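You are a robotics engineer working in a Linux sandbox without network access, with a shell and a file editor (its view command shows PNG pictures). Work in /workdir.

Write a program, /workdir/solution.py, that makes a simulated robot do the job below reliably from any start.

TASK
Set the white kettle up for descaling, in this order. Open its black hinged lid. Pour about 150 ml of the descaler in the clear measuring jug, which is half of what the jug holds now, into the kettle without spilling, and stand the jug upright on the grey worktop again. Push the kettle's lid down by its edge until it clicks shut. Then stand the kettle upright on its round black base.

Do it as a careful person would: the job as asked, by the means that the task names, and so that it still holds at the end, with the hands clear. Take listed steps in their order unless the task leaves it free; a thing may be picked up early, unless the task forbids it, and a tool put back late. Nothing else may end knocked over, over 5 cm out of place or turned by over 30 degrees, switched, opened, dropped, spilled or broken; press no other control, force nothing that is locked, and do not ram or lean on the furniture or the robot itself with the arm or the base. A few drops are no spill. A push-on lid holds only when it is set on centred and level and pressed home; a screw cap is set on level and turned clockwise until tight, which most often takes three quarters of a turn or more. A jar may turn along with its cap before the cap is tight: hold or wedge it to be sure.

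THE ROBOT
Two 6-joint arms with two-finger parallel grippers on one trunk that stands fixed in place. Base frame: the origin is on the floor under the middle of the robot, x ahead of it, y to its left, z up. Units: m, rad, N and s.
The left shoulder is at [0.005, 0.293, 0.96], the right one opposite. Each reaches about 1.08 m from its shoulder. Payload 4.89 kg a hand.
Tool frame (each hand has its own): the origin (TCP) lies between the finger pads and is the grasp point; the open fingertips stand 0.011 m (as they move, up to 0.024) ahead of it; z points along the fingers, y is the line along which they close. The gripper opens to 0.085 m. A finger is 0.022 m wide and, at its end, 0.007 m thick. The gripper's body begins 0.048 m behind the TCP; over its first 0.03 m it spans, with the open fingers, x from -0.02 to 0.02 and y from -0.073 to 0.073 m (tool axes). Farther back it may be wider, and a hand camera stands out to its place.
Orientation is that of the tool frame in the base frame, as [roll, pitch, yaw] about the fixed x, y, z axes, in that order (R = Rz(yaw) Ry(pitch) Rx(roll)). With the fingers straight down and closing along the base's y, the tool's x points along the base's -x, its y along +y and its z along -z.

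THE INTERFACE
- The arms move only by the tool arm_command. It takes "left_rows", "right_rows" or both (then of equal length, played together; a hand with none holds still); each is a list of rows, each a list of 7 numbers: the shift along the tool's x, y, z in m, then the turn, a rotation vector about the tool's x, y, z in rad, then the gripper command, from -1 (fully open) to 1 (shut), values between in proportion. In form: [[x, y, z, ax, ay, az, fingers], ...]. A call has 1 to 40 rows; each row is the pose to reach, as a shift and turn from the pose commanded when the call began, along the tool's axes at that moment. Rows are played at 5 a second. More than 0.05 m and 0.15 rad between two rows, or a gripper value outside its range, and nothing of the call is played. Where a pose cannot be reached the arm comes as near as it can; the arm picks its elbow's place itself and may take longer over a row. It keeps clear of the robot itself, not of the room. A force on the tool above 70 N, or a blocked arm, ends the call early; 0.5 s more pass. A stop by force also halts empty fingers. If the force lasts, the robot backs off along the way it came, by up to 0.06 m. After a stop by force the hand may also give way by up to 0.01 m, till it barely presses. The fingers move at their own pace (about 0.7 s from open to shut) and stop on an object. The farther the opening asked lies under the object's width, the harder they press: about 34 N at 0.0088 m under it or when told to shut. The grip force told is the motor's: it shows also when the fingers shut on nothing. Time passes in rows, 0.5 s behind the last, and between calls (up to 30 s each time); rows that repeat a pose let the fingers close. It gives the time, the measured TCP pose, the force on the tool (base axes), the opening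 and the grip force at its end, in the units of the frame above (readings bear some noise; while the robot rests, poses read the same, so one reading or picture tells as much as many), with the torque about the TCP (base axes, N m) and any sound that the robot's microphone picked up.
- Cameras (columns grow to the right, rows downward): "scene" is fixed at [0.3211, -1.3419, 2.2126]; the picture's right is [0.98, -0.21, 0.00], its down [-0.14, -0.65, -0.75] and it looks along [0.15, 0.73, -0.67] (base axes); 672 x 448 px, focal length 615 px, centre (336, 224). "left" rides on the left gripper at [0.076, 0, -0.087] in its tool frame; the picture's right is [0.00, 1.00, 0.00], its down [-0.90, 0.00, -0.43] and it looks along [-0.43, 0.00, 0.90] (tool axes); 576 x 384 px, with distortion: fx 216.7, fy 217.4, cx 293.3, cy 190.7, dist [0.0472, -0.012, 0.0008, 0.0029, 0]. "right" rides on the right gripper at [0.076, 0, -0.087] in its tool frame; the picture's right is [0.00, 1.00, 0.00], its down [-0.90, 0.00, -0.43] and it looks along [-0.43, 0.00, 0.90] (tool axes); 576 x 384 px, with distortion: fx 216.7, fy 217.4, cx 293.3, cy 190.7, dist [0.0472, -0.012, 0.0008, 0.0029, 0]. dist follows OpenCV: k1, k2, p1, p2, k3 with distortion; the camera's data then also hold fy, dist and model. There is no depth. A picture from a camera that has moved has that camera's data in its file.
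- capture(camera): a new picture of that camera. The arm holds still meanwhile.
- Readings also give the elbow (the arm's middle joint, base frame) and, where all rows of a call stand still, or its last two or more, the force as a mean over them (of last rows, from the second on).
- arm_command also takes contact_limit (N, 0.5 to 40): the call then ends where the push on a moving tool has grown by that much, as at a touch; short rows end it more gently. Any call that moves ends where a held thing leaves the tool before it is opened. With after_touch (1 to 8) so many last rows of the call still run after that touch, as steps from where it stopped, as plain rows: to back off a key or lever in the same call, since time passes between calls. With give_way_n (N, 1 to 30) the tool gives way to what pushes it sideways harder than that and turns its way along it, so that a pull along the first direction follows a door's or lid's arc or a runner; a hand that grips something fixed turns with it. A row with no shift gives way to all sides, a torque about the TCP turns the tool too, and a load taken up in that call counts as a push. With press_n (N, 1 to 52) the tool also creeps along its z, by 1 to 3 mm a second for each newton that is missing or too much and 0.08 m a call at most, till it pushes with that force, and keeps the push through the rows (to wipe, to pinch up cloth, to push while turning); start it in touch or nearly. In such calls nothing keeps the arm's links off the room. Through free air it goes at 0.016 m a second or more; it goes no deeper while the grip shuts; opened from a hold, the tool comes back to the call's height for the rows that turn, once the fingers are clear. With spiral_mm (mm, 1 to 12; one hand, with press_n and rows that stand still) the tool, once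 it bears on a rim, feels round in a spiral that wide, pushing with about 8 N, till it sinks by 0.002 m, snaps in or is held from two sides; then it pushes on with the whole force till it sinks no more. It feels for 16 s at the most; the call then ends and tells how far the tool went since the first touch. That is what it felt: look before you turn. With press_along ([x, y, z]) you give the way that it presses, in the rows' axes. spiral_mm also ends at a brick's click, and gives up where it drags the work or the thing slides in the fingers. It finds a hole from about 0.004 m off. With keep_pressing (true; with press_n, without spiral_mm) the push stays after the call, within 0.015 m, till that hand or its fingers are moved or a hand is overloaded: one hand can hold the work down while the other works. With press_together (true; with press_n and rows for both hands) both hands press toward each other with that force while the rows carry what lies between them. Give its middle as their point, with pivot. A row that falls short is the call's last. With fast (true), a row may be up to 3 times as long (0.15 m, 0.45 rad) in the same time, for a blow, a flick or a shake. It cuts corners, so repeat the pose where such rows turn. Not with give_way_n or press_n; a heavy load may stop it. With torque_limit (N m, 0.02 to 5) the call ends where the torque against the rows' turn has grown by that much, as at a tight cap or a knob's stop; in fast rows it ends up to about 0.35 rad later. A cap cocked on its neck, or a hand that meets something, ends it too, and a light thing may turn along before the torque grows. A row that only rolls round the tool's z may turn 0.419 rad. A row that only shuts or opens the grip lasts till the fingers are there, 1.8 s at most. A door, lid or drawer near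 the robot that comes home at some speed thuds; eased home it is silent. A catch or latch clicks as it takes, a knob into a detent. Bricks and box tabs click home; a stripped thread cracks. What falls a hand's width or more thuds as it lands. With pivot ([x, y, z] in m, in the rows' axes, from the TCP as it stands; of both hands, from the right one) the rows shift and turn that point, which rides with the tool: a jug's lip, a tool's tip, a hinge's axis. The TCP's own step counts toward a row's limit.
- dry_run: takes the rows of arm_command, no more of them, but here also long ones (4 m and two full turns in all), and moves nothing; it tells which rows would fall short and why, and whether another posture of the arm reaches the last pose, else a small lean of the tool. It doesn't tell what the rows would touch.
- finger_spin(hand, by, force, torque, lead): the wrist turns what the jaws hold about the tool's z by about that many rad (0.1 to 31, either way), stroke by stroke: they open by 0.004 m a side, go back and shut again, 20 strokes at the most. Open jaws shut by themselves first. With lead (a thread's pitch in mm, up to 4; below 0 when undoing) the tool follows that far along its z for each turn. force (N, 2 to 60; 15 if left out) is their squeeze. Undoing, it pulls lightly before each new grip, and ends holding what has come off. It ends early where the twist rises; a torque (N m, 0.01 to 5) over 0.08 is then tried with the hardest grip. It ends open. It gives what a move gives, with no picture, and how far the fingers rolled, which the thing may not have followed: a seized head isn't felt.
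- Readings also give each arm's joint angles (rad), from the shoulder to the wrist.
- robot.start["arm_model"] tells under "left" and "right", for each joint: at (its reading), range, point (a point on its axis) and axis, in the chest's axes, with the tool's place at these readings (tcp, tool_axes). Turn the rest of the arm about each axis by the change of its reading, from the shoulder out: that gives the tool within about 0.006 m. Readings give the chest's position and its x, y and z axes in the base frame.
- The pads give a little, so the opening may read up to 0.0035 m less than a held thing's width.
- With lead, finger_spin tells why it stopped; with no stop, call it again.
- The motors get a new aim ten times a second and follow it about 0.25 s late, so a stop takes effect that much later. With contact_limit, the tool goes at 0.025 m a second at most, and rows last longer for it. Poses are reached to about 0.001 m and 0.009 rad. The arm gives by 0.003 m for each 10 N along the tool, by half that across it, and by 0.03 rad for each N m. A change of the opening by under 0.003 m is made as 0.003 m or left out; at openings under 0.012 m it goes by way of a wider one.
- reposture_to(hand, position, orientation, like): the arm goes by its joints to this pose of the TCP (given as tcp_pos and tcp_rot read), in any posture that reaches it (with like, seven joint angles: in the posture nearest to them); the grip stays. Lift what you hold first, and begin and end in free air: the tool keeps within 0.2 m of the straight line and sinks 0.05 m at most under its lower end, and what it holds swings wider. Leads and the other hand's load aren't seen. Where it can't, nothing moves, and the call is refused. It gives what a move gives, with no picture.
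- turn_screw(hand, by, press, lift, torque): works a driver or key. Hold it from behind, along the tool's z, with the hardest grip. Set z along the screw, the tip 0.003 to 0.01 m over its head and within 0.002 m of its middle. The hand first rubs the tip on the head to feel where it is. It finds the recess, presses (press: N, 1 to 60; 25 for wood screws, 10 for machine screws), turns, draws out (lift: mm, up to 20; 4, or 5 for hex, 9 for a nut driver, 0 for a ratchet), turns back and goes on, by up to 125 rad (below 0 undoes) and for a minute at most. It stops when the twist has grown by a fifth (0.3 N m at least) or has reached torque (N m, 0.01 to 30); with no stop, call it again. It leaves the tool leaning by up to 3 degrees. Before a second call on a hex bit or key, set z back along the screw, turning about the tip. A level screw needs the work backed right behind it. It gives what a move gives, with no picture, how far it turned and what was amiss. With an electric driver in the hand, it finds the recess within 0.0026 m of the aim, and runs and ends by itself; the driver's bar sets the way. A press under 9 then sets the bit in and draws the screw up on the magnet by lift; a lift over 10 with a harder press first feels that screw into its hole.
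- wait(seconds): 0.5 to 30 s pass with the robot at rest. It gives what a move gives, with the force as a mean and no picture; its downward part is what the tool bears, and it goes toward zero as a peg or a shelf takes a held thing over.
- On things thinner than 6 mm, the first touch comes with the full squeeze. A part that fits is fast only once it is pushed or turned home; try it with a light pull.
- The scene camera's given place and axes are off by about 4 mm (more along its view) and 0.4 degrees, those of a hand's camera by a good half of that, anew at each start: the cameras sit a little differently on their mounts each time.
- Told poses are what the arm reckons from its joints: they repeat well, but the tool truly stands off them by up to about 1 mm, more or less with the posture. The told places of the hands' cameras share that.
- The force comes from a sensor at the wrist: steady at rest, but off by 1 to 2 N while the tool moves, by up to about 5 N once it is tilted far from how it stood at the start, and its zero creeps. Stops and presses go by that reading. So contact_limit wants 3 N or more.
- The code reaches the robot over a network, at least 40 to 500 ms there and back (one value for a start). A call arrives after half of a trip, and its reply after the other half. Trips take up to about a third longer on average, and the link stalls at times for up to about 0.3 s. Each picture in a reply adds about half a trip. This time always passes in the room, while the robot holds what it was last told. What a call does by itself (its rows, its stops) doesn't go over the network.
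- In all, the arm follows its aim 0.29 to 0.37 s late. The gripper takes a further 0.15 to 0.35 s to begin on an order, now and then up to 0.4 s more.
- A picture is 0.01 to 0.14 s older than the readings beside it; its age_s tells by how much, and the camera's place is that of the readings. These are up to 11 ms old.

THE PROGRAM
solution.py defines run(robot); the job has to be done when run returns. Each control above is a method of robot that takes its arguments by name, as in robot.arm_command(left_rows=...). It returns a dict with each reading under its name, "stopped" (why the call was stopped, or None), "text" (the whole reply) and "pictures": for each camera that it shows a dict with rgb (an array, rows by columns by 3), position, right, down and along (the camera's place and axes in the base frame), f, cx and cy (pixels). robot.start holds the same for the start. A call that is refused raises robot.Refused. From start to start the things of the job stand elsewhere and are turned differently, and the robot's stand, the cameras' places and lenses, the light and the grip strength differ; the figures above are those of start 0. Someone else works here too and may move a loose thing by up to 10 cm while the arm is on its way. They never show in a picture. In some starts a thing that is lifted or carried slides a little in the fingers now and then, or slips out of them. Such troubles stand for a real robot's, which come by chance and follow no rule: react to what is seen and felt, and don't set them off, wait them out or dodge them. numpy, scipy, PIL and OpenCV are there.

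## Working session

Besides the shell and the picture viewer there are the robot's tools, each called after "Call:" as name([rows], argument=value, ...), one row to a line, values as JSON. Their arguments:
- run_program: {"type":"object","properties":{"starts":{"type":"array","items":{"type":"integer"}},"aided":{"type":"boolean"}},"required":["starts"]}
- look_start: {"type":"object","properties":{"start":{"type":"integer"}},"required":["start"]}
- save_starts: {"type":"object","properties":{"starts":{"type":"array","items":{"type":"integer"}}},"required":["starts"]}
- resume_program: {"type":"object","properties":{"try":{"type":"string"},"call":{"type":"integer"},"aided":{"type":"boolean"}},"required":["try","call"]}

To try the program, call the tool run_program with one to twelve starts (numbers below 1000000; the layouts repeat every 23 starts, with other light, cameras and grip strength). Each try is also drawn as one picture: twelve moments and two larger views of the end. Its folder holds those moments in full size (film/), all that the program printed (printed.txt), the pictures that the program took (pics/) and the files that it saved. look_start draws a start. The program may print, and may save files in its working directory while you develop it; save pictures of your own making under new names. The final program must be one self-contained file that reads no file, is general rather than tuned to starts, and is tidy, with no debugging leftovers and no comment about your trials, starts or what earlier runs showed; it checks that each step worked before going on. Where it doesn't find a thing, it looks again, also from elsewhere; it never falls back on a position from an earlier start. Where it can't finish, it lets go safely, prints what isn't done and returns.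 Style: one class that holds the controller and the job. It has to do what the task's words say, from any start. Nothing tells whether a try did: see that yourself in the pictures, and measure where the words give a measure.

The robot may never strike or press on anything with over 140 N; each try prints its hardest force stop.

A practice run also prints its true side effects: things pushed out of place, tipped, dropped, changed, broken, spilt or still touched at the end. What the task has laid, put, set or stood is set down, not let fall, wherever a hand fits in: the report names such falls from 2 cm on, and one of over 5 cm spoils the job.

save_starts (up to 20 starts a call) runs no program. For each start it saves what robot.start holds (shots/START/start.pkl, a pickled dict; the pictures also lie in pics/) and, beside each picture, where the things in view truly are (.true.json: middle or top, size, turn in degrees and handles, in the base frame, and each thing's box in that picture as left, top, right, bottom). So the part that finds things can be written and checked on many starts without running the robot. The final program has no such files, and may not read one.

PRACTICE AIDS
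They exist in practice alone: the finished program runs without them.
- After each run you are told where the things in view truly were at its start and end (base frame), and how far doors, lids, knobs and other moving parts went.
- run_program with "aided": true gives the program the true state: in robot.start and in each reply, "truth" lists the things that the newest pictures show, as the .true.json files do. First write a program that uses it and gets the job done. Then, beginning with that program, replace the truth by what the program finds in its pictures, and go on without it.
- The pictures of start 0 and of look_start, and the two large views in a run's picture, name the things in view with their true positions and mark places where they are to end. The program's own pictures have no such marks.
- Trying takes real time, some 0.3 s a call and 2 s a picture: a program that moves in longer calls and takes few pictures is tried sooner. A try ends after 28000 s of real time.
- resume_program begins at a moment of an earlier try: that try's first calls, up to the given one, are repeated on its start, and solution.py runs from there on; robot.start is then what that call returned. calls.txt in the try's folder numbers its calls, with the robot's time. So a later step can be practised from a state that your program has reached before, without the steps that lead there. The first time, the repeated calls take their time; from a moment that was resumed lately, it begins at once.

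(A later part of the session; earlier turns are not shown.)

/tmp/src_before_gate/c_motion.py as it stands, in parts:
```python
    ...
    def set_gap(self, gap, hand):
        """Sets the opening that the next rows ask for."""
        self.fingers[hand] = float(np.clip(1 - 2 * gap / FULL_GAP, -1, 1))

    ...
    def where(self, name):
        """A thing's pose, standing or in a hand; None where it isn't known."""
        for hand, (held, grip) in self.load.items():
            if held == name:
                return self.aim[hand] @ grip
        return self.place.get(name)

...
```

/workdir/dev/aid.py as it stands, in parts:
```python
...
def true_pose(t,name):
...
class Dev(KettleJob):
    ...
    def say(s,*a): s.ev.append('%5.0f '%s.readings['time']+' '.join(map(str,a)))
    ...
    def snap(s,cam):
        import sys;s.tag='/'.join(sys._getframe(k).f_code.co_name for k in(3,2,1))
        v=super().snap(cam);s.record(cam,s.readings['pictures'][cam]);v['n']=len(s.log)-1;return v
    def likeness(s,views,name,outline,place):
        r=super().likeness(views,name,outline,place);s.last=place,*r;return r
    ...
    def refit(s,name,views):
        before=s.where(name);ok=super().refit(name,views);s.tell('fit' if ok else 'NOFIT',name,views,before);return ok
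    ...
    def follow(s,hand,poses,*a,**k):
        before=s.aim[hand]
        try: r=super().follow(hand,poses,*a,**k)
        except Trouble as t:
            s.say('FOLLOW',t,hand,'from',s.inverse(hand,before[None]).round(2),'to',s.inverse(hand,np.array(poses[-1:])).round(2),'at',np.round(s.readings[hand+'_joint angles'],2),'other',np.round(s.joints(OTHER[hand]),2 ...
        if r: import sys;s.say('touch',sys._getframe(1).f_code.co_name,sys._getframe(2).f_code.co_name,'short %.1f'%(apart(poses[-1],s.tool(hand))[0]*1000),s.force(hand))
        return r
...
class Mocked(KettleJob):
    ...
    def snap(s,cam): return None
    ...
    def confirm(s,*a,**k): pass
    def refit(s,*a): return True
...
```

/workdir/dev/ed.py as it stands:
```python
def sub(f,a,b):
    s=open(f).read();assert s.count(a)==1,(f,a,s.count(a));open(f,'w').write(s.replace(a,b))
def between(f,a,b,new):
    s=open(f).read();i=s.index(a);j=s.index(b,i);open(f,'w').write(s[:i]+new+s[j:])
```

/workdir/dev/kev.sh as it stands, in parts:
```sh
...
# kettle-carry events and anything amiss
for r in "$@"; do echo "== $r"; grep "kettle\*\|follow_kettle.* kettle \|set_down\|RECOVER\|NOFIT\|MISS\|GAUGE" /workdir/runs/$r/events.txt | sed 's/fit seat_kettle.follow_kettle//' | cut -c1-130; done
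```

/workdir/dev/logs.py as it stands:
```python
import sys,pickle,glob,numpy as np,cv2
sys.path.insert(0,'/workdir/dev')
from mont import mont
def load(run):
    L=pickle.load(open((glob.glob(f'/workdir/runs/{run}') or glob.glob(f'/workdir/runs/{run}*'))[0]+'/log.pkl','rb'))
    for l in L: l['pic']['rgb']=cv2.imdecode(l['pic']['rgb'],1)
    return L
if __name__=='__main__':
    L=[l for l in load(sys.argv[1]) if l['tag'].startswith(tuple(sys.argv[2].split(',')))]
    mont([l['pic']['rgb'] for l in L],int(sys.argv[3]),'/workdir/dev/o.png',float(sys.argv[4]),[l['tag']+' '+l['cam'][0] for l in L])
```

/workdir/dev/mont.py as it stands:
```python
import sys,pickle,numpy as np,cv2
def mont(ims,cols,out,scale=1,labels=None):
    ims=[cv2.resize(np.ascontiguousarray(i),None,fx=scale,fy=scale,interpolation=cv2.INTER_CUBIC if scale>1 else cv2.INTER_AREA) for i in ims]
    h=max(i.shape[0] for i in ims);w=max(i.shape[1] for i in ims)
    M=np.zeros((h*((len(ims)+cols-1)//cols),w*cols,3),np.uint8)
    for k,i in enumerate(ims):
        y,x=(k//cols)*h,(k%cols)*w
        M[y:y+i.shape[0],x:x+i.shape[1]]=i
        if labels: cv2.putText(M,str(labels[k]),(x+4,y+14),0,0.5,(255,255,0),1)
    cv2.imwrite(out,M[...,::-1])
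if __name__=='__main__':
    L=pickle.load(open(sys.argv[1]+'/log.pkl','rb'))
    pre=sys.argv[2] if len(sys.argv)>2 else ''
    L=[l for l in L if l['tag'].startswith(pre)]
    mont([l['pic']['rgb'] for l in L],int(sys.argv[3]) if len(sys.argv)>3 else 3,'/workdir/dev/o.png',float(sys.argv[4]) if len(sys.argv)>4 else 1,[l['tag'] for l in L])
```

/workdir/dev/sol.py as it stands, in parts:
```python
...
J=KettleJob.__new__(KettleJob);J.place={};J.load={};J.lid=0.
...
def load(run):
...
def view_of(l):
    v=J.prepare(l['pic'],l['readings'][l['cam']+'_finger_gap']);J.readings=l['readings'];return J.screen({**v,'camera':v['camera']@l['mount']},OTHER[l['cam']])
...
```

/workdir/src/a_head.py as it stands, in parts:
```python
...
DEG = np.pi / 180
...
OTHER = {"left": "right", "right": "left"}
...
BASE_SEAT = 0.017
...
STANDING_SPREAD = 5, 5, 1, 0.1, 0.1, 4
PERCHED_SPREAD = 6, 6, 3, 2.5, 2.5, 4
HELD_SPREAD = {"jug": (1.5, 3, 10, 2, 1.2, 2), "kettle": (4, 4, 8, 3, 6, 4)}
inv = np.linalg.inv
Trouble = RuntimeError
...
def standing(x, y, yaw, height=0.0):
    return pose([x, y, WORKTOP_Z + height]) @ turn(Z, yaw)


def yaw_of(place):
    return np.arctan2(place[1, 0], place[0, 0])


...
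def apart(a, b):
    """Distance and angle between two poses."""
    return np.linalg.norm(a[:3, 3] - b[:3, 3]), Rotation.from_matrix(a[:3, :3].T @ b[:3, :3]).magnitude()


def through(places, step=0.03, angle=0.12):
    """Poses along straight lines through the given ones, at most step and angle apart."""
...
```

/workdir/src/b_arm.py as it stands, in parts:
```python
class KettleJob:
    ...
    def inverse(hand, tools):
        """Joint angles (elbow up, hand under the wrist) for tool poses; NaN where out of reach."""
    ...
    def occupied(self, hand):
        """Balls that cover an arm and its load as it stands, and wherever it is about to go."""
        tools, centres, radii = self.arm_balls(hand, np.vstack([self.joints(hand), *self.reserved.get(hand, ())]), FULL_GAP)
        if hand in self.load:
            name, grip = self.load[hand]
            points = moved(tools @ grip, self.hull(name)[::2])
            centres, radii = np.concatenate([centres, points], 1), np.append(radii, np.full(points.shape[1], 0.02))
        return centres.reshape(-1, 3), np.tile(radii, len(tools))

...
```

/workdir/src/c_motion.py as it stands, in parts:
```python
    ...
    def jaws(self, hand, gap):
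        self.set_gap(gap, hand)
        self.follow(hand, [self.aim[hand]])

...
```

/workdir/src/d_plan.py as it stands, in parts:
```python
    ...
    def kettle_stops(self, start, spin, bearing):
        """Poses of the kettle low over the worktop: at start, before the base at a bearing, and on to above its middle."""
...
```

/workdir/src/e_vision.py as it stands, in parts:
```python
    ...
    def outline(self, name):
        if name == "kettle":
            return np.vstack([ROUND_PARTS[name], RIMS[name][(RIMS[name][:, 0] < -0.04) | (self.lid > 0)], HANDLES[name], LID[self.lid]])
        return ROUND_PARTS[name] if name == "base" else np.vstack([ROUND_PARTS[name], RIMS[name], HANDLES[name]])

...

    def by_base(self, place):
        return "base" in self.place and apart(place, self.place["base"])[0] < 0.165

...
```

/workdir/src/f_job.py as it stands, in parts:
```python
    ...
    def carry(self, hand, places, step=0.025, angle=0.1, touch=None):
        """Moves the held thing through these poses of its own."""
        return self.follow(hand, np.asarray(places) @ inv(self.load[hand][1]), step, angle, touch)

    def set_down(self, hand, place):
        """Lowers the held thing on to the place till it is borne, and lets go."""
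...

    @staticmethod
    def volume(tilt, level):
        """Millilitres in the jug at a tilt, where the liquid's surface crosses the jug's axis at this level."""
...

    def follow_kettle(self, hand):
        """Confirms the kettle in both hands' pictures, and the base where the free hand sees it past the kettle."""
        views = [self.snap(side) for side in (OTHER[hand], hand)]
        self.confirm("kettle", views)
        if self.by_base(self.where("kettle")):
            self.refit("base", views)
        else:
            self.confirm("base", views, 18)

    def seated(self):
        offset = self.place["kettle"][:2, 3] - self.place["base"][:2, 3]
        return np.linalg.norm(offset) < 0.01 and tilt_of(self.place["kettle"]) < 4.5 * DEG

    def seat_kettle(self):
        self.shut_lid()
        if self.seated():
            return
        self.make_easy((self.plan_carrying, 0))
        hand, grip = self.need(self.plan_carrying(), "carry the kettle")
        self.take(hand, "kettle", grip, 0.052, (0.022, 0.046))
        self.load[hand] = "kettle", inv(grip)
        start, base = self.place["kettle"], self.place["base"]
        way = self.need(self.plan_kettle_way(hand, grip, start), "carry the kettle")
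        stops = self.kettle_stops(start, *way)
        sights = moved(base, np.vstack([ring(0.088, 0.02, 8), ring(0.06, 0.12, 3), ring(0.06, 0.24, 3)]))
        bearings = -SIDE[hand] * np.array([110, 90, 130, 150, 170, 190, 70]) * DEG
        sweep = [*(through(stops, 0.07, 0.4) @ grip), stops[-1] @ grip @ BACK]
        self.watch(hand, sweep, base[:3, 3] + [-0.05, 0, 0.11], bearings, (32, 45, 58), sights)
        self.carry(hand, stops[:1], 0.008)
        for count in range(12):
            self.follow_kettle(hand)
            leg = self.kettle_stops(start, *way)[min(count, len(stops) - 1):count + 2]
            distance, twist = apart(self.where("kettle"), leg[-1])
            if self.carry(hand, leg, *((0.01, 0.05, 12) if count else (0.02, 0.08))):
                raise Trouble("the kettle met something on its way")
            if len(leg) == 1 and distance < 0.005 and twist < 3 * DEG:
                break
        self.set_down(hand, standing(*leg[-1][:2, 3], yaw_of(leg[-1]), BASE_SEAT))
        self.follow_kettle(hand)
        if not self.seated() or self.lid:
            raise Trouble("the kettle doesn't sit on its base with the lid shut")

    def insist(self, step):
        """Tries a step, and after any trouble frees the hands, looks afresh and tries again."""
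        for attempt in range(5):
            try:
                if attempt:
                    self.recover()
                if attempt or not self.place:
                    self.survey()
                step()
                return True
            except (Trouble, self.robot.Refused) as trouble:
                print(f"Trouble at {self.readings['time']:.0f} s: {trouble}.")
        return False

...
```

```bash
cd /workdir && cat dev/sol.py dev/x4.py dev/x6.py; grep -h "follow_kettle.* base " runs/025_*/events.txt runs/028_*/events.txt runs/036_*/events.txt | sed 's/seat_kettle.follow_kettle//' | cut -c1-120 | head -70
```

```text
import sys,numpy as np
sys.path.insert(0,'/workdir/dev')
from logs import load
from mont import mont
import glob
_src=''.join(open(f).read() for f in sorted(glob.glob('/workdir/src/*.py')))+open('/workdir/dev/aid.py').read()
exec(compile(_src,'sol','exec'),globals())
np.set_printoptions(precision=4,suppress=True,linewidth=170)
def toolof(l,h): return pose(l['readings'][h+'_tcp_pos'],Rotation.from_euler('xyz',l['readings'][h+'_tcp_rot']).as_matrix())
def vec(D): return np.r_[D[:3,3]*1000,Rotation.from_matrix(D[:3,:3]).as_rotvec()/DEG]
import model
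J=KettleJob.__new__(KettleJob);J.place={};J.load={};J.lid=0.
import os
_load=load
def load(run):
    L=_load(run);f='/tmp/mount_%s.pkl'%run.split('start')[-1]
    if not os.path.exists(f):
        K=KettleJob.__new__(KettleJob);K.place={};K.load={};K.lid=0.;M={}
        for l in L[:3]:
            if l['cam'] in HANDS: K.readings=l['readings'];M[l['cam']]=K.find_mount(l['cam'],l['pic'])
        pickle.dump(M,open(f,'wb'))
    M=pickle.load(open(f,'rb'))
    for l in L: l['mount']=M.get(l['cam']);l['run']=run
    return L
def view_of(l):
    v=J.prepare(l['pic'],l['readings'][l['cam']+'_finger_gap']);J.readings=l['readings'];return J.screen({**v,'camera':v['camera']@l['mount']},OTHER[l['cam']])
def runs(pat): return [r.split('/')[-2] for r in sorted(glob.glob('/workdir/runs/'+pat+'/log.pkl'))]
TN={'kettle':'kettle','jug':'measuring jug','base':'kettle base'}
def overlay(v,items,scale=2,crop=None):
    im=cv2.resize(v['rgb'],None,fx=scale,fy=scale,interpolation=cv2.INTER_CUBIC);pts=[]
    for n,ol,T in items:
        u,w,d,wt=J.trace(v,n,ol,T[None])
        for x,y,a,k in zip(u[0],w[0],d[0],wt[0]):
            if k>0.1:
                c=np.array([x+.5,y+.5])*scale-.5;n=np.array([np.cos(a*15*DEG),np.sin(a*15*DEG)]);pts.append(c)
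                cv2.line(im,tuple((c*16).astype(int)),tuple(((c+4*n)*16).astype(int)),(255,0,255),1,cv2.LINE_AA,4);cv2.circle(im,tuple((c*16).astype(int)),20,(0,255,0),-1,cv2.LINE_AA,4)
    if crop and pts:
        c=(np.min(pts,0)+np.max(pts,0))/2;x=int(np.clip(c[0]-crop[0]/2,0,im.shape[1]-crop[0]));y=int(np.clip(c[1]-crop[1]/2,0,im.shape[0]-crop[1]));im=im[y:y+crop[1],x:x+crop[0]]
    return im
def run(robot):
    s=Dev(robot)
    for c,p in robot.start['pictures'].items(): s.tag='start';s.record(c,p)
    try:
        s.insist(s.seat_kettle);s.recover();s.survey()
        t=s.truth['kettle base'];K=true_pose(s.truth,'kettle');print('base',t.get('top') or t['centre'],t['yaw']+90*('top' in t),'kettle',K[:3,3].round(3),'tilt %.1f'%(tilt_of(K)/DEG),'cord',s.truth['kettle base cord']['centre'])
    finally: s.save()
class Res(Dev):
    def find_mount(s,*a): return np.eye(4)
def resumed(robot):
    r=robot.wait(seconds=0.5);r['pictures']={h:None for h in HANDS};robot.start=r;s=Res(robot)
    for h in HANDS: s.fingers[h]=1.0 if s.readings[h+'_gripper_force']>5 else 1-2*s.gap(h)/FULL_GAP
    return s
def run(robot):
    s=resumed(robot);hand='right'
    def see():
        s.snap('left');s.snap('right');s.note(robot.capture(camera='scene'));t=s.truth['kettle base'];K=true_pose(s.truth,'kettle');B=true_pose(s.truth,'base')
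        print('base',t.get('top') or t['centre'],t['yaw']+90*('top' in t),'cord',s.truth.get('kettle base cord',{}).get('centre'),'kettle off',((K-B)[:3,3]*1000).round(),'tilt %.1f'%(tilt_of(K)/DEG),s.force(hand));return K,B
    try:
        for k in range(4):
            K,B=see();s.load[hand]='kettle',inv(s.aim[hand])@K
            s.carry(hand,[standing(*B[:2,3],yaw_of(K),KETTLE_HOVER)],0.01,0.05,12)
        K,B=see();s.load[hand]='kettle',inv(s.aim[hand])@K
        print(s.carry(hand,[standing(*B[:2,3],yaw_of(K),BASE_SEAT-0.025)],0.004,touch=8));K,B=see()
        for k in range(2): s.follow(hand,[pose([-0.018,0.022,0])@s.aim[hand]],0.004);see()
        s.let_go(hand,s.gap(hand)+0.014);see()
    finally: s.save()
  509 fit  66 base q0.65/80 mv [-3 0 -3|-0.0 -0.2 -1.2] err [1 -2 -3|-0.2 -0.0 -153.1]
  515 fit  68 base q0.60/70 mv [1 -1 -3|0.0 -0.1 -1.1] err [-1 -1 -3|-0.1 -0.1 -154.2]
  525 fit  70 base q0.53/28 mv [-21 1 0|-0.0 0.0 2.4] err [0 0 0|0.0 0.0 -151.8]
  529 fit  72 base q0.39/26 mv [-3 7 0|-0.0 -0.0 -1.7] err [3 -17 0|-0.0 0.0 -153.5]
  534 fit  74 base q0.42/27 mv [-7 -11 0|-0.0 0.0 2.9] err [4 -18 0|0.0 0.0 -150.6]
  607 fit  80 base q0.53/30 mv [1 -4 0|0.0 -0.0 0.2] err [0 1 0|0.0 0.0 137.6]
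  610 fit  82 base q0.55/29 mv [0 0 0|0.0 0.0 -0.1] err [0 2 0|0.0 0.0 137.5]
  617 fit  84 base q0.47/26 mv [0 0 0|0.0 0.0 0.2] err [0 1 0|0.0 0.0 137.7]
  620 fit  86 base q0.48/26 mv [0 0 0|0.0 0.0 0.7] err [0 1 0|-0.0 0.0 138.4]
  624 fit  88 base q0.47/27 mv [0 0 0|-0.0 0.0 -0.0] err [0 1 0|-0.0 -0.0 138.4]
  636 fit  90 base q0.44/31 mv [-1 3 0|0.0 -0.0 -0.9] err [0 0 0|0.0 0.0 137.5]
  240 fit  33 base q0.65/45 mv [2 0 1|0.0 0.0 1.0] err [-1 1 1|-0.0 0.0 125.1]
  244 fit  35 base q0.60/45 mv [0 0 1|0.0 0.0 1.6] err [-1 1 1|-0.0 0.0 126.6]
  255 fit  37 base q0.44/32 mv [-1 0 0|0.0 0.0 -0.4] err [-1 1 0|-0.0 0.0 126.2]
  259 fit  39 base q0.44/34 mv [0 0 0|-0.0 0.0 0.0] err [-1 1 0|-0.0 0.0 126.2]
  262 fit  41 base q0.42/33 mv [0 0 0|-0.0 0.0 0.0] err [-1 1 0|-0.0 -0.0 126.3]
  274 fit  43 base q0.49/41 mv [-1 1 -1|-0.0 0.0 2.8] err [-1 0 -1|-0.0 -0.0 129.1]
  244 fit  38 base q0.54/71 mv [0 0 -1|0.0 -0.1 -0.1] err [0 -1 -1|-0.1 -0.0 -119.6]
  248 fit  40 base q0.56/67 mv [0 0 -1|0.0 -0.1 -2.7] err [0 -1 -1|-0.1 -0.1 -122.3]
  260 fit  42 base q0.62/26 mv [0 0 0|-0.0 -0.0 1.6] err [0 0 0|-0.0 0.0 -120.7]
  273 fit  44 base q0.58/29 mv [0 -1 0|0.0 -0.0 -0.4] err [0 1 0|0.0 -0.0 -121.1]
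  261 fit  38 base q0.56/75 mv [-1 -3 0|-0.0 -0.0 -0.6] err [-2 2 0|-0.0 0.0 -122.4]
  266 fit  40 base q0.55/63 mv [1 0 -1|0.0 0.0 -0.3] err [-2 1 -1|0.0 0.0 -122.7]
  277 fit  42 base q0.47/29 mv [-16 10 0|0.0 0.0 1.7] err [-1 2 0|0.0 -0.0 -121.1]
  281 fit  44 base q0.44/26 mv [-11 8 0|-0.0 -0.0 1.7] err [-2 1 0|-0.0 0.0 -119.4]
  284 fit  46 base q0.49/24 mv [-8 5 0|0.0 0.0 1.0] err [-2 2 0|0.0 -0.0 -118.4]
  296 NOFIT  48 base q0.22/26 mv [-12 13 0|0.0 -0.0 -0.8] err [7 -20 0|-0.0 -0.0 -119.2]
  296 MISS  48 base q0.32/26 err [-141 189 0|0.0 0.0 -39.7]
  361 fit  54 base q0.47/32 mv [7 2 0|-0.0 -0.0 2.4] err [0 2 0|0.0 -0.0 44.3]
  365 fit  56 base q0.44/30 mv [0 0 0|-0.0 -0.0 -0.1] err [0 2 0|-0.0 -0.0 44.1]
  370 fit  58 base q0.43/28 mv [0 0 0|-0.0 0.0 -0.4] err [0 2 0|-0.0 -0.0 43.7]
  374 fit  60 base q0.44/26 mv [0 0 0|-0.0 0.0 0.3] err [0 2 0|-0.0 -0.0 44.0]
  378 fit  62 base q0.44/27 mv [0 0 0|0.0 -0.0 -0.1] err [0 2 0|0.0 -0.0 43.8]
  390 fit  64 base q0.44/27 mv [8 8 0|-0.0 -0.0 1.4] err [0 1 0|-0.0 -0.0 45.3]
  234 fit  33 base q0.54/70 mv [0 -1 -1|0.1 -0.0 -1.3] err [0 0 -1|0.0 0.1 172.4]
  239 fit  35 base q0.52/52 mv [1 -2 2|0.0 0.0 0.8] err [0 2 2|-0.0 0.0 173.2]
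  249 fit  37 base q0.47/30 mv [-1 1 -1|0.0 0.0 -1.0] err [1 2 -1|-0.0 0.0 172.3]
  264 fit  39 base q0.45/34 mv [0 1 -1|0.0 0.0 -2.6] err [-1 1 -1|-0.0 0.0 169.7]
  426 fit  47 base q0.65/81 mv [1 1 -2|-0.1 0.1 0.1] err [0 -1 -2|-0.1 0.2 -18.1]
  433 fit  49 base q0.43/72 mv [-2 -1 -2|-0.1 0.0 -1.1] err [-1 -1 -2|-0.1 0.0 -19.2]
  446 fit  51 base q0.41/30 mv [1 2 0|-0.0 0.0 -1.4] err [0 0 0|-0.0 0.0 -20.6]
  451 fit  53 base q0.47/26 mv [0 0 0|-0.0 0.0 0.2] err [0 1 0|-0.0 0.0 -20.4]
  467 fit  55 base q0.46/32 mv [0 0 0|-0.0 -0.0 0.2] err [0 1 0|-0.0 -0.0 -20.2]
   49 fit  8 base q0.73/44 mv [1 4 0|-0.0 0.0 -1.1] err [0 1 0|-0.0 0.0 -20.0]
   56 fit  10 base q0.57/75 mv [1 -2 -3|-0.1 0.1 0.4] err [1 -2 -3|-0.1 0.1 -19.6]
   64 fit  12 base q0.37/45 mv [0 3 -1|0.0 0.0 -0.3] err [0 0 -1|0.0 0.0 -19.9]
   71 fit  14 base q0.60/29 mv [18 9 0|0.0 -0.0 0.5] err [0 1 0|0.0 -0.0 -19.3]
  149 fit  20 base q0.70/44 mv [4 0 0|0.0 0.0 -2.0] err [0 1 0|-0.0 0.0 48.5]
  155 fit  22 base q0.56/71 mv [-2 0 -3|0.0 0.1 -0.4] err [-1 -1 -3|-0.0 0.1 48.1]
  164 fit  24 base q0.32/46 mv [2 0 0|-0.0 0.0 -0.0] err [1 1 0|-0.0 0.0 48.1]
  243 fit  30 base q0.74/41 mv [0 4 0|0.0 -0.0 1.9] err [-1 0 0|-0.0 -0.0 -28.0]
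  249 fit  32 base q0.47/66 mv [0 -1 -3|-0.0 0.0 -4.0] err [-1 -1 -3|-0.0 0.0 -32.1]
  256 NOFIT  34 base q0.29/36 mv [0 1 -1|-0.0 -0.0 0.5] err [0 0 -1|-0.0 -0.0 -31.5]
  263 fit  36 base q0.56/24 mv [0 2 0|0.0 0.0 -0.1] err [0 1 0|0.0 0.0 -32.2]
  267 fit  38 base q0.55/24 mv [-1 2 0|-0.0 0.0 2.9] err [0 1 0|-0.0 0.0 -29.3]
  271 fit  40 base q0.52/25 mv [-2 3 0|-0.0 -0.0 -0.7] err [-1 1 0|-0.0 -0.0 -30.0]
  275 fit  42 base q0.53/26 mv [-3 4 0|0.0 0.0 1.1] err [-1 1 0|0.0 0.0 -29.0]
  278 fit  44 base q0.54/26 mv [0 1 0|0.0 -0.0 0.3] err [-1 1 0|0.0 -0.0 -28.7]
  291 fit  46 base q0.50/28 mv [-2 0 -1|0.0 0.0 1.1] err [-1 1 -1|0.0 0.0 -27.5]
   80 fit  10 base q0.47/75 mv [-1 1 -1|0.1 -0.0 1.9] err [0 -1 -1|0.0 0.2 152.9]
   85 fit  12 base q0.62/46 mv [1 -1 3|0.0 0.1 -0.6] err [-1 1 3|-0.1 0.1 152.3]
   92 fit  14 base q0.64/34 mv [-2 -3 2|0.0 0.0 -1.8] err [1 0 2|-0.0 0.0 150.4]
   98 fit  16 base q0.59/28 mv [-11 -19 2|-0.0 -0.0 -2.3] err [1 1 2|0.0 -0.0 148.1]
  103 NOFIT  18 base q0.29/23 mv [2 -11 1|-0.0 -0.0 -1.2] err [-17 -1 1|0.0 -0.0 146.9]
  106 NOFIT  20 base q0.28/22 mv [2 -10 0|-0.0 -0.0 -2.0] err [-20 -4 0|0.0 -0.0 146.2]
  118 NOFIT  22 base q0.21/27 mv [4 -7 0|-0.0 -0.0 1.9] err [-24 -7 0|0.0 -0.0 150.0]grep: runs/028_*/events.txt: No such file or directory
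```

```bash
cd /workdir && cat > /tmp/tb.py <<'EOF'
import sys;sys.path.insert(0,'/workdir/dev')
from sol import *
for run in sys.argv[1:]:
    L=load(run);print(run)
    I=[i for i,l in enumerate(L) if 'follow_kettle' in l['tag']]
    for i,j in zip(I[::2],I[1::2]):
        views=[view_of(L[i]),view_of(L[j])];l=L[j];K=true_pose(l['truth'],'kettle');B=true_pose(l['truth'],'base')
        if apart(K,B)[0]>0.165: continue
        out=[]
        for sp in (5,12,20):
            J.place={'kettle':K,'base':l['place']['base']};J.load={};J.lid=0.
            J.freedom=lambda n,p:(sp,sp,1,.1,.1,4)
            ok=J.refit('base',views);q,sh=J.likeness(views,'base',J.outline('base'),J.place['base'])
            out.append('%s e%4.1f q%.2f/%.0f'%('ok' if ok else 'NO',np.linalg.norm((J.place['base']-B)[:2,3])*1000,q,sh))
        print(' ',j,'was %4.1f'%(np.linalg.norm((l['place']['base']-B)[:2,3])*1000),' | '.join(out))
EOF
(python3 /tmp/tb.py 025_start13 025_start14 025_start15 036_start16 > /tmp/o1.txt 2>&1 & python3 /tmp/tb.py 025_start16 025_start17 025_start7 036_start13 > /tmp/o2.txt 2>&1; wait); cat /tmp/o1.txt /tmp/o2.txt
```

```text
025_start13
  70 was 21.4 ok e 0.3 q0.52/28 | ok e 0.8 q0.53/28 | ok e 0.7 q0.53/28
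  72 was 13.3 ok e17.4 q0.36/27 | ok e 1.7 q0.50/28 | ok e 1.8 q0.50/28
  74 was 30.3 ok e18.1 q0.41/26 | ok e 0.5 q0.58/28 | ok e 0.6 q0.58/28
  80 was  2.9 ok e 1.4 q0.55/29 | ok e 1.5 q0.55/29 | ok e 1.5 q0.55/29
  82 was  1.4 ok e 1.7 q0.54/29 | ok e 1.7 q0.55/29 | ok e 1.7 q0.54/29
  84 was  1.7 ok e 1.5 q0.46/27 | ok e 1.4 q0.46/27 | ok e 1.5 q0.46/27
  86 was  1.5 ok e 1.4 q0.48/26 | ok e 1.3 q0.48/26 | ok e 1.3 q0.48/26
  88 was  1.4 ok e 1.4 q0.49/26 | ok e 1.4 q0.49/26 | ok e 1.4 q0.49/26
  90 was  3.6 ok e 0.4 q0.43/30 | ok e 0.4 q0.43/30 | ok e 0.3 q0.42/30
025_start14
  37 was  1.7 ok e 1.1 q0.43/32 | ok e 1.1 q0.43/32 | ok e 1.1 q0.43/32
  39 was  1.1 ok e 1.4 q0.42/35 | ok e 1.4 q0.42/35 | ok e 1.3 q0.42/34
  41 was  1.5 ok e 1.2 q0.41/33 | ok e 1.2 q0.41/33 | ok e 1.2 q0.41/33
  43 was  1.2 ok e 1.5 q0.46/42 | ok e 1.6 q0.46/42 | ok e 1.6 q0.46/42
025_start15
  42 was  0.7 ok e 0.6 q0.58/27 | ok e 0.6 q0.58/27 | ok e 0.6 q0.58/27
  44 was  0.5 ok e 0.4 q0.56/30 | ok e 0.4 q0.56/30 | ok e 1.0 q0.53/30
036_start16
  14 was  3.0 ok e 1.0 q0.52/34 | ok e 1.0 q0.53/34 | ok e 0.9 q0.52/34
  16 was 20.6 ok e 1.2 q0.50/28 | ok e 1.2 q0.50/28 | ok e 1.3 q0.50/28
  18 was 24.3 NO e24.3 q0.06/24 | ok e 1.0 q0.43/18 | ok e 1.0 q0.44/18
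  20 was 27.0 NO e27.0 q0.05/23 | ok e 0.8 q0.46/17 | ok e 0.8 q0.47/17
  22 was 28.4 NO e28.4 q0.07/28 | ok e 0.4 q0.49/19 | ok e 0.4 q0.49/19
025_start16
  42 was 19.5 ok e 2.3 q0.45/31 | ok e 2.5 q0.47/29 | ok e 2.6 q0.45/31
  44 was 15.3 ok e 1.5 q0.43/27 | ok e 1.7 q0.44/27 | ok e 1.9 q0.43/27
  46 was 10.3 ok e 2.8 q0.50/24 | ok e 2.8 q0.49/24 | ok e 2.8 q0.50/24
  48 was 26.5 ok e 2.5 q0.46/26 | ok e 2.6 q0.49/26 | ok e 2.9 q0.48/26
  54 was  5.6 ok e 1.7 q0.47/32 | ok e 1.7 q0.47/32 | ok e 1.7 q0.47/32
  56 was  1.7 ok e 1.9 q0.43/30 | ok e 1.9 q0.42/31 | ok e 1.9 q0.43/30
  58 was  1.9 ok e 1.7 q0.41/28 | ok e 1.7 q0.41/28 | ok e 1.0 q0.41/29
  60 was  1.7 ok e 1.6 q0.45/27 | ok e 1.5 q0.45/26 | ok e 1.7 q0.45/27
  62 was  1.7 ok e 1.6 q0.46/25 | ok e 1.6 q0.46/25 | ok e 1.5 q0.47/25
  64 was 10.4 NO e10.4 q0.08/29 | ok e 1.2 q0.43/27 | ok e 1.3 q0.43/27
025_start17
  37 was  2.4 ok e 1.8 q0.45/31 | ok e 1.8 q0.45/31 | ok e 1.8 q0.45/31
  39 was  1.7 ok e 1.1 q0.45/33 | ok e 1.0 q0.45/33 | ok e 1.1 q0.45/33
025_start7
  51 was  1.7 ok e 0.5 q0.41/29 | ok e 0.5 q0.41/29 | ok e 0.5 q0.41/29
  53 was  0.5 ok e 0.9 q0.46/27 | ok e 0.9 q0.46/27 | ok e 0.8 q0.46/27
  55 was  0.9 ok e 0.6 q0.46/32 | ok e 0.6 q0.46/32 | ok e 0.5 q0.46/32
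036_start13
  12 was  2.8 ok e 0.1 q0.33/44 | ok e 0.1 q0.33/44 | ok e 0.1 q0.33/44
  14 was 20.0 ok e 0.8 q0.60/29 | ok e 0.7 q0.58/30 | ok e 0.7 q0.57/30
  24 was  0.8 ok e 1.6 q0.26/48 | ok e 1.7 q0.26/48 | ok e 1.6 q0.26/48
  34 was  1.5 NO e 1.5 q0.21/36 | NO e 1.5 q0.21/36 | ok e52.5 q0.41/39
  36 was  1.5 ok e 1.0 q0.56/24 | ok e 1.1 q0.55/25 | ok e 0.7 q0.55/25
  38 was  1.0 ok e 0.8 q0.55/23 | ok e 0.6 q0.55/23 | ok e 0.8 q0.55/23
  40 was  3.0 ok e 1.0 q0.54/24 | ok e 1.0 q0.54/24 | ok e 1.1 q0.54/24
  42 was  4.5 ok e 1.3 q0.53/26 | ok e 1.4 q0.53/26 | ok e 1.3 q0.55/25
  44 was  1.3 ok e 1.9 q0.54/26 | ok e 1.9 q0.54/26 | ok e 1.9 q0.54/26
  46 was  0.8 ok e 1.4 q0.48/28 | ok e 1.4 q0.48/28 | ok e 1.4 q0.48/28
```

```bash
cd /workdir && ls runs/028_start1000; cat runs/028_start1000/printed.txt; awk '$0 ~ /./' runs/028_start1000/calls.txt | head -3 | cut -c1-300; grep -n " 2[89][0-9]\.[0-9]" runs/028_start1000/calls.txt | cut -c1-400 | head -20; grep -n "fell short\|FOLLOW" runs/0[23]*/printed.txt runs/0[23]*/events.txt | cut -c1-250
```

```text
calls.txt
film
film.png
pics
printed.txt
solution.py
Poured 154 ml of 302 ml.
Trouble at 295 s: the right arm didn't get there: it fell short.
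Done.
1 3.8 s arm_command
2 5.3 s arm_command
3 5.4 s capture
118:118 281.1 s arm_command
119:119 282.6 s arm_command
120:120 286.3 s arm_command
121:121 288.5 s arm_command
122:122 288.6 s capture
123:123 294.8 s arm_command
124:124 298.0 s arm_command
125:125 298.1 s capture
runs/024_start3/printed.txt:1:Trouble at 108 s: the left arm didn't get there: it fell short.
runs/024_start3/printed.txt:2:Skipping a view: the left arm didn't get there: it fell short
runs/024_start3/printed.txt:3:Trouble at 194 s: the left arm didn't get there: it fell short.
runs/024_start3/printed.txt:4:Skipping a view: the left arm didn't get there: it fell short
runs/024_start3/printed.txt:5:Trouble at 279 s: the left arm didn't get there: it fell short.
runs/024_start3/printed.txt:6:Skipping a view: the left arm didn't get there: it fell short
runs/025_start16/printed.txt:3:Skipping a view: the right arm didn't get there: it fell short
runs/026_start13/printed.txt:18:    raise Trouble(f"the {hand} arm didn't get there: {stopped or 'it fell short'}")
runs/026_start7/printed.txt:18:    raise Trouble(f"the {hand} arm didn't get there: {stopped or 'it fell short'}")
runs/027_start13/printed.txt:25:    raise Trouble(f"the {hand} arm didn't get there: {stopped or 'it fell short'}")
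runs/028_start1000/printed.txt:2:Trouble at 295 s: the right arm didn't get there: it fell short.
runs/037_start13/printed.txt:13:    raise Trouble(f"the {hand} arm didn't get there: {stopped or 'it fell short'}")
runs/037_start13/events.txt:5:   42 FOLLOW the right arm didn't get there: stopped in row 25 (right hand): the held thing left the tool; the commanded pose is now the measured one right from [[ 0.31  0.64  1.3   2.17  1.66 -1.21]] to [[ 0.14  0.63  1
```

```bash
cd /workdir && cat > /tmp/e.py <<'EOF'
import sys;sys.path.insert(0,'/workdir/dev')
from ed import *
sub('src/a_head.py','PERCHED_SPREAD = 6, 6, 3, 2.5, 2.5, 4','OVERLAP_SPREAD = {"kettle": (6, 6, 3, 2.5, 2.5, 4), "base": (12, 12, 1, 0.1, 0.1, 4)}')
between('src/e_vision.py','    def by_base(self, place):','    @staticmethod\n    def settled','''    def overlaps(self, name, place):
        """Whether the kettle at this place overlaps its base, or the base at this place the kettle."""
        other = self.where({"kettle": "base", "base": "kettle"}.get(name))
        return other is not None and apart(place, other)[0] < 0.165

    def freedom(self, name, place):
        """How far a standing thing may be off the given pose; the kettle may lean on its base, or push it."""
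        return OVERLAP_SPREAD[name] if self.overlaps(name, place) else STANDING_SPREAD

''')
sub('src/c_motion.py','''        self.set_gap(gap, hand)
        if max(apart(self.aim[hand], goal)) > 1e-4:''','''        if hand in self.load:
            raise Trouble(f"the {hand} hand isn't empty")
        self.set_gap(gap, hand)
        if max(apart(self.aim[hand], goal)) > 1e-4:''')
between('src/f_job.py','    def follow_kettle(self, hand):','    def seated(self):','''    def follow_kettle(self, hand):
        """Confirms the kettle in both hands' pictures, and tells whether the base shows there too."""
        views = [self.snap(side) for side in (OTHER[hand], hand)]
        self.confirm("kettle", views)
        if self.overlaps("kettle", self.where("kettle")):
            return self.refit("base", views)
        self.confirm("base", views, 18)
        return True

''')
between('src/f_job.py','        for count in range(12):','    def insist(self, step):','''        touches = 0
        for count in range(12):
            self.follow_kettle(hand)
            leg = self.kettle_stops(start, *way)[min(count, len(stops) - 1):count + 2]
            distance, twist = apart(self.where("kettle"), leg[-1])
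            touches += self.carry(hand, leg, *((0.01, 0.05, 12) if count else (0.02, 0.08)))
            if touches > 2:
                raise Trouble("the kettle met something on its way")
            if len(leg) == 1 and distance < 0.005 and twist < 3 * DEG:
                break
        self.set_down(hand, standing(*leg[-1][:2, 3], yaw_of(leg[-1]), BASE_SEAT))
        if not (self.follow_kettle(hand) and self.seated()):
            raise Trouble("the kettle isn't seen to sit on its base")

''')
sub('dev/aid.py','''        before=s.aim[hand]
        try:''','''        before=s.aim[hand]
        if a and a[0]==0.049:
            P=inv(before)@through([before,*poses],*a)[1:41];t=s.robot.dry_run(**{hand+'_rows':np.column_stack([P[:,:3,3],Rotation.from_matrix(P[:,:3,:3]).as_rotvec(),np.full(len(P),s.fingers[hand])]).tolist()})['text']
            if 'short' in t or not getattr(s,'dry',0): s.dry=1;s.say('DRY',hand,repr(t[:500]),s.inverse(hand,before@P).round(2).tolist() if 'short' in t else '')
        try:''')
EOF
python3 /tmp/e.py && grep -n "by_base\|PERCHED" src/* ; dev/mk.sh aid && dev/mockall.sh
```

```text
0: slide4 W P W Done.   sim 215 calls 86 cpu 8.5 
1: W P W Done.   sim 189 calls 76 cpu 4.1 
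2: slide4 W P W Done.   sim 221 calls 86 cpu 5.3 
3: slide4 routeX1.1 W P W Done.   sim 214 calls 84 cpu 4.6 
4: slide4 W P W Done.   sim 208 calls 84 cpu 6.9 
5: W P W Done.   sim 187 calls 76 cpu 3.1 
6: slide4 W P W Done.   sim 208 calls 84 cpu 3.6 
7: slide4 slide1 W P slide1 W Done.   sim 281 calls 105 cpu 18.5 
8: slide4 W P W Done.   sim 201 calls 84 cpu 8.9 
9: slide4 W P W Done.   sim 210 calls 84 cpu 15.3 
10: slide4 W P W Done.   sim 206 calls 84 cpu 14.4 
11: slide4 W P W Done.   sim 211 calls 86 cpu 16.9 
12: slide4 W P W Done.   sim 203 calls 84 cpu 4.6 
13: slide4 W P W Done.   sim 210 calls 86 cpu 5.4 
14: slide4 route1.1 W P W Done.   sim 220 calls 85 cpu 5.4 
15: slide4 W P W Done.   sim 211 calls 84 cpu 3.5 
16: slide4 W P W Done.   sim 219 calls 85 cpu 8.7 
17: slide4 W P W Done.   sim 199 calls 84 cpu 3.2 
18: slide4 W P W Done.   sim 205 calls 84 cpu 2.8 
19: W P W Done.   sim 188 calls 76 cpu 3.2 
20: slide4 W P W Done.   sim 211 calls 84 cpu 3.7 
21: W P W Done.   sim 177 calls 76 cpu 3.0 
22: slide4 W P W Done.   sim 211 calls 86 cpu 15.1 
```

Call:
run_program(starts=[8,10,12,18,19,20,21,22], aided=true)

```text
start 8: the program ran to its end; ended at 236 s after 126 calls; force stops 0; side effects: none; picture: runs/040_start8/film.png
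truly, at the start (base frame, m): kettle lid middle [0.481, -0.108, 1.109], turned to -0.0 degrees (shut 0.0, open 82.0); measuring jug middle [0.547, 0.115, 0.982], turned 96.0 degrees; kettle middle [0.458, -0.122, 1.008], turned -147.0 degrees; sink unit worktop top [0.649, -0.025, 0.91], turned -90.0 degrees; kettle base top [0.802, -0.14, 0.927], turned -84.0 degrees; kettle switch middle [0.385, -0.054, 0.932], turned to -0.0 degrees (shut 0.0, open 14.0)
truly, at the end (base frame, m): kettle lid middle [0.802, -0.143, 1.125], turned to -0.0 degrees (shut 0.0, open 82.0); measuring jug middle [0.546, 0.115, 0.982], turned 95.0 degrees; kettle middle [0.774, -0.138, 1.024], turned 173.0 degrees; sink unit worktop top [0.649, -0.025, 0.91], turned -90.0 degrees
truly, parts that move: kettle lid turns from 0 (shut) to 82 (open) degrees: -0 at the start, -0 to 82 on the way, -0 at the end; kettle switch turns from 0 (shut) to 14 (open) degrees: -0 at the start, -0 to -0 on the way, -0 at the end; top sink unit drawer slides from 0 (shut) to 475 (open) mm: 0 at the start, 0 to 0 on the way, 0 at the end; second sink unit drawer slides from 0 (shut) to 475 (open) mm: 0 at the start, 0 to 0 on the way, 0 at the end; middle left spares cabinet drawer slides from 0 (shut) to 117 (open) mm: 0 at the start, 0 to 0 on the way, 0 at the end; bottom left spares cabinet drawer slides from 0 (shut) to 117 (open) mm: 0 at the start, 0 to 0 on the way, 0 at the end; top left spares cabinet drawer slides from 0 (shut) to 117 (open) mm: 0 at the start, 0 to 0 on the way, 0 at the end
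Poured 142 ml of 300 ml.
Done.

start 10: the program ran to its end; ended at 453 s after 189 calls; force stops 0; side effects: none; picture: runs/040_start10/film.png
truly, at the start (base frame, m): kettle lid middle [0.413, -0.184, 1.109], turned to -0.0 degrees (shut 0.0, open 82.0); measuring jug middle [0.445, 0.18, 0.982], turned 159.0 degrees; kettle middle [0.429, -0.16, 1.008], turned 58.0 degrees; sink unit worktop top [0.649, -0.025, 0.91], turned -90.0 degrees; kettle base top [0.793, -0.092, 0.928], turned 167.0 degrees; kettle switch middle [0.523, -0.191, 0.932], turned to -0.0 degrees (shut 0.0, open 14.0)
truly, at the end (base frame, m): kettle lid middle [0.792, -0.094, 1.125], turned to -0.0 degrees (shut 0.0, open 82.0); measuring jug middle [0.445, 0.18, 0.982], turned 158.0 degrees; kettle middle [0.77, -0.076, 1.024], turned 140.0 degrees; sink unit worktop top [0.649, -0.025, 0.91], turned -90.0 degrees
truly, parts that move: kettle lid turns from 0 (shut) to 82 (open) degrees: -0 at the start, -0 to 82 on the way, -0 at the end; kettle switch turns from 0 (shut) to 14 (open) degrees: -0 at the start, -0 to -0 on the way, 0 at the end; top sink unit drawer slides from 0 (shut) to 475 (open) mm: 0 at the start, 0 to 0 on the way, 0 at the end
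Trouble at 145 s: the jug is sliding out of the fingers.
Poured 168 ml of 302 ml.
Done.

start 12: the program ran to its end; ended at 300 s after 151 calls; force stops 0; side effects: none; picture: runs/040_start12/film.png
truly, at the start (base frame, m): kettle lid middle [0.547, -0.055, 1.109], turned to -0.0 degrees (shut 0.0, open 82.0); measuring jug middle [0.451, 0.16, 0.982], turned 154.0 degrees; kettle middle [0.52, -0.051, 1.008], turned 172.0 degrees; sink unit worktop top [0.649, -0.025, 0.91], turned -90.0 degrees; kettle base top [0.828, -0.115, 0.927], turned 158.0 degrees
truly, at the end (base frame, m): kettle lid middle [0.828, -0.119, 1.125], turned to -0.0 degrees (shut 0.0, open 82.0); measuring jug middle [0.451, 0.161, 0.982], turned 153.0 degrees; kettle middle [0.818, -0.145, 1.024], turned -110.0 degrees; sink unit worktop top [0.649, -0.025, 0.91], turned -90.0 degrees
truly, parts that move: kettle lid turns from 0 (shut) to 82 (open) degrees: -0 at the start, -0 to 82 on the way, -0 at the end; kettle switch turns from 0 (shut) to 14 (open) degrees: -0 at the start, -0 to -0 on the way, 0 at the end; tap spout turns from 0 (shut) to 60 (open) degrees: 0 at the start, 0 to 0 on the way, 0 at the end; top left spares cabinet drawer slides from 0 (shut) to 117 (open) mm: 0 at the start, 0 to 0 on the way, 0 at the end; middle left spares cabinet drawer slides from 0 (shut) to 117 (open) mm: 0 at the start, 0 to 0 on the way, 0 at the end; bottom left spares cabinet drawer slides from 0 (shut) to 117 (open) mm: 0 at the start, 0 to 0 on the way, 0 at the end; top middle spares cabinet drawer slides from 0 (shut) to 117 (open) mm: 0 at the start, 0 to 0 on the way, 0 at the end; middle middle spares cabinet drawer slides from 0 (shut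) to 117 (open) mm: 0 at the start, 0 to 0 on the way, 0 at the end
Poured 156 ml of 292 ml.
Done.

start 18: the program ran to its end; ended at 282 s after 151 calls; force stops 0; side effects: none; picture: runs/040_start18/film.png
truly, at the start (base frame, m): kettle lid middle [0.559, -0.183, 1.109], turned to -0.0 degrees (shut 0.0, open 82.0); measuring jug middle [0.472, 0.177, 0.982], turned 142.0 degrees; kettle middle [0.587, -0.185, 1.008], turned -4.0 degrees; sink unit worktop top [0.699, 0.025, 0.91], turned -90.0 degrees; kettle base top [0.815, -0.014, 0.927], turned -93.0 degrees
truly, at the end (base frame, m): kettle lid middle [0.82, -0.012, 1.125], turned to -0.0 degrees (shut 0.0, open 82.0); measuring jug middle [0.472, 0.177, 0.982], turned 142.0 degrees; kettle middle [0.839, -0.032, 1.024], turned -46.0 degrees; sink unit worktop top [0.699, 0.025, 0.91], turned -90.0 degrees
truly, parts that move: kettle lid turns from 0 (shut) to 82 (open) degrees: -0 at the start, -0 to 82 on the way, -0 at the end; kettle switch turns from 0 (shut) to 14 (open) degrees: -0 at the start, -0 to -0 on the way, 0 at the end; top sink unit drawer slides from 0 (shut) to 475 (open) mm: 0 at the start, 0 to 0 on the way, 0 at the end; top left spares cabinet drawer slides from 0 (shut) to 117 (open) mm: 0 at the start, 0 to 0 on the way, 0 at the end; middle left spares cabinet drawer slides from 0 (shut) to 117 (open) mm: 0 at the start, 0 to 0 on the way, 0 at the end; top middle spares cabinet drawer slides from 0 (shut) to 117 (open) mm: 0 at the start, 0 to 0 on the way, 0 at the end
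Poured 154 ml of 310 ml.
Done.

start 19: the program ran to its end; ended at 260 s after 139 calls; force stops 0; side effects: none; picture: runs/040_start19/film.png
truly, at the start (base frame, m): kettle lid middle [0.478, -0.213, 1.109], turned to -0.0 degrees (shut 0.0, open 82.0); measuring jug middle [0.479, 0.042, 0.982], turned 56.0 degrees; kettle middle [0.463, -0.237, 1.008], turned -121.0 degrees; sink unit worktop top [0.649, -0.075, 0.91], turned -90.0 degrees; kettle base top [0.817, -0.23, 0.927], turned 137.0 degrees; kettle switch middle [0.368, -0.208, 0.932], turned to -0.0 degrees (shut 0.0, open 14.0)
truly, at the end (base frame, m): kettle lid middle [0.818, -0.229, 1.125], turned to -0.0 degrees (shut 0.0, open 82.0); measuring jug middle [0.478, 0.04, 0.982], turned 55.0 degrees; kettle middle [0.792, -0.219, 1.024], turned 159.0 degrees; sink unit worktop top [0.649, -0.075, 0.91], turned -90.0 degrees
truly, parts that move: kettle lid turns from 0 (shut) to 82 (open) degrees: -0 at the start, -0 to 82 on the way, -0 at the end; kettle switch turns from 0 (shut) to 14 (open) degrees: -0 at the start, -0 to -0 on the way, 0 at the end; top sink unit drawer slides from 0 (shut) to 475 (open) mm: 0 at the start, 0 to 0 on the way, 0 at the end; second sink unit drawer slides from 0 (shut) to 475 (open) mm: 0 at the start, 0 to 0 on the way, 0 at the end; top left spares cabinet drawer slides from 0 (shut) to 117 (open) mm: 0 at the start, 0 to 0 on the way, 0 at the end; middle left spares cabinet drawer slides from 0 (shut) to 117 (open) mm: 0 at the start, 0 to 0 on the way, 0 at the end; bottom left spares cabinet drawer slides from 0 (shut) to 117 (open) mm: 0 at the start, 0 to 0 on the way, 0 at the end
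Poured 150 ml of 300 ml.
Done.

start 20: the program ran to its end; ended at 294 s after 151 calls; force stops 0; side effects: none; picture: runs/040_start20/film.png
truly, at the start (base frame, m): kettle lid middle [0.523, -0.053, 1.109], turned to -0.0 degrees (shut 0.0, open 82.0); measuring jug middle [0.495, 0.203, 0.982], turned -96.0 degrees; kettle middle [0.527, -0.081, 1.008], turned -81.0 degrees; sink unit worktop top [0.649, 0.025, 0.91], turned -90.0 degrees; kettle base top [0.809, -0.048, 0.927], turned 153.0 degrees; kettle switch middle [0.435, -0.12, 0.932], turned to -0.0 degrees (shut 0.0, open 14.0)
truly, at the end (base frame, m): kettle lid middle [0.811, -0.046, 1.125], turned to -0.0 degrees (shut 0.0, open 82.0); measuring jug middle [0.494, 0.203, 0.982], turned -96.0 degrees; kettle middle [0.823, -0.071, 1.024], turned -64.0 degrees; sink unit worktop top [0.649, 0.025, 0.91], turned -90.0 degrees
truly, parts that move: kettle lid turns from 0 (shut) to 82 (open) degrees: -0 at the start, -0 to 82 on the way, -0 at the end; kettle switch turns from 0 (shut) to 14 (open) degrees: -0 at the start, -0 to -0 on the way, 0 at the end; tap spout turns from 0 (shut) to 60 (open) degrees: 0 at the start, 0 to 0 on the way, 0 at the end; top sink unit drawer slides from 0 (shut) to 475 (open) mm: 0 at the start, 0 to 0 on the way, 0 at the end; top left spares cabinet drawer slides from 0 (shut) to 117 (open) mm: 0 at the start, 0 to 0 on the way, 0 at the end; middle left spares cabinet drawer slides from 0 (shut) to 117 (open) mm: 0 at the start, 0 to 0 on the way, 0 at the end; bottom left spares cabinet drawer slides from 0 (shut) to 117 (open) mm: 0 at the start, 0 to 0 on the way, 0 at the end; top middle spares cabinet drawer slides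 from 0 (shut) to 117 (open) mm: 0 at the start, 0 to 0 on the way, 0 at the end
Poured 150 ml of 294 ml.
Done.

start 21: the program ran to its end; ended at 241 s after 126 calls; force stops 0; side effects: none; picture: runs/040_start21/film.png
truly, at the start (base frame, m): kettle lid middle [0.497, -0.11, 1.109], turned to -0.0 degrees (shut 0.0, open 82.0); measuring jug middle [0.41, 0.114, 0.982], turned 93.0 degrees; kettle middle [0.516, -0.13, 1.008], turned -45.0 degrees; sink unit worktop top [0.649, -0.075, 0.91], turned -90.0 degrees; kettle base top [0.831, -0.221, 0.927], turned 130.0 degrees; kettle switch middle [0.465, -0.216, 0.932], turned to -0.0 degrees (shut 0.0, open 14.0)
truly, at the end (base frame, m): kettle lid middle [0.833, -0.222, 1.125], turned to -0.0 degrees (shut 0.0, open 82.0); measuring jug middle [0.408, 0.114, 0.982], turned 91.0 degrees; kettle middle [0.825, -0.249, 1.024], turned -105.0 degrees; sink unit worktop top [0.649, -0.075, 0.91], turned -90.0 degrees
truly, parts that move: kettle lid turns from 0 (shut) to 82 (open) degrees: -0 at the start, -0 to 82 on the way, -0 at the end; kettle switch turns from 0 (shut) to 14 (open) degrees: -0 at the start, -0 to -0 on the way, 0 at the end; top sink unit drawer slides from 0 (shut) to 475 (open) mm: 0 at the start, 0 to 0 on the way, 0 at the end; top left spares cabinet drawer slides from 0 (shut) to 117 (open) mm: 0 at the start, 0 to 0 on the way, 0 at the end; middle left spares cabinet drawer slides from 0 (shut) to 117 (open) mm: 0 at the start, 0 to 0 on the way, 0 at the end; bottom left spares cabinet drawer slides from 0 (shut) to 117 (open) mm: 0 at the start, 0 to 0 on the way, 0 at the end; top middle spares cabinet drawer slides from 0 (shut) to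 117 (open) mm: 0 at the start, 0 to 0 on the way, 0 at the end
Poured 140 ml of 296 ml.
Done.

start 22: the program ran to its end; ended at 328 s after 155 calls; force stops 0; side effects: none; picture: runs/040_start22/film.png
truly, at the start (base frame, m): kettle lid middle [0.529, -0.117, 1.109], turned to -0.0 degrees (shut 0.0, open 82.0); measuring jug middle [0.534, 0.263, 0.982], turned 151.0 degrees; kettle middle [0.543, -0.092, 1.008], turned 62.0 degrees; sink unit worktop top [0.699, 0.025, 0.91], turned -90.0 degrees; kettle base top [0.79, -0.005, 0.927], turned 178.0 degrees
truly, at the end (base frame, m): kettle lid middle [0.793, -0.002, 1.125], turned to -0.0 degrees (shut 0.0, open 82.0); measuring jug middle [0.534, 0.263, 0.982], turned 152.0 degrees; kettle middle [0.814, -0.02, 1.024], turned -39.0 degrees; sink unit worktop top [0.699, 0.025, 0.91], turned -90.0 degrees
truly, parts that move: kettle lid turns from 0 (shut) to 82 (open) degrees: -0 at the start, -0 to 82 on the way, -0 at the end; kettle switch turns from 0 (shut) to 14 (open) degrees: -0 at the start, -0 to -0 on the way, 0 at the end; top sink unit drawer slides from 0 (shut) to 475 (open) mm: 0 at the start, 0 to 0 on the way, 0 at the end; top left spares cabinet drawer slides from 0 (shut) to 117 (open) mm: 0 at the start, 0 to 0 on the way, 0 at the end; middle left spares cabinet drawer slides from 0 (shut) to 117 (open) mm: 0 at the start, 0 to 0 on the way, 0 at the end; bottom left spares cabinet drawer slides from 0 (shut) to 117 (open) mm: 0 at the start, 0 to 0 on the way, 0 at the end
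Poured 154 ml of 300 ml.
Done.
```

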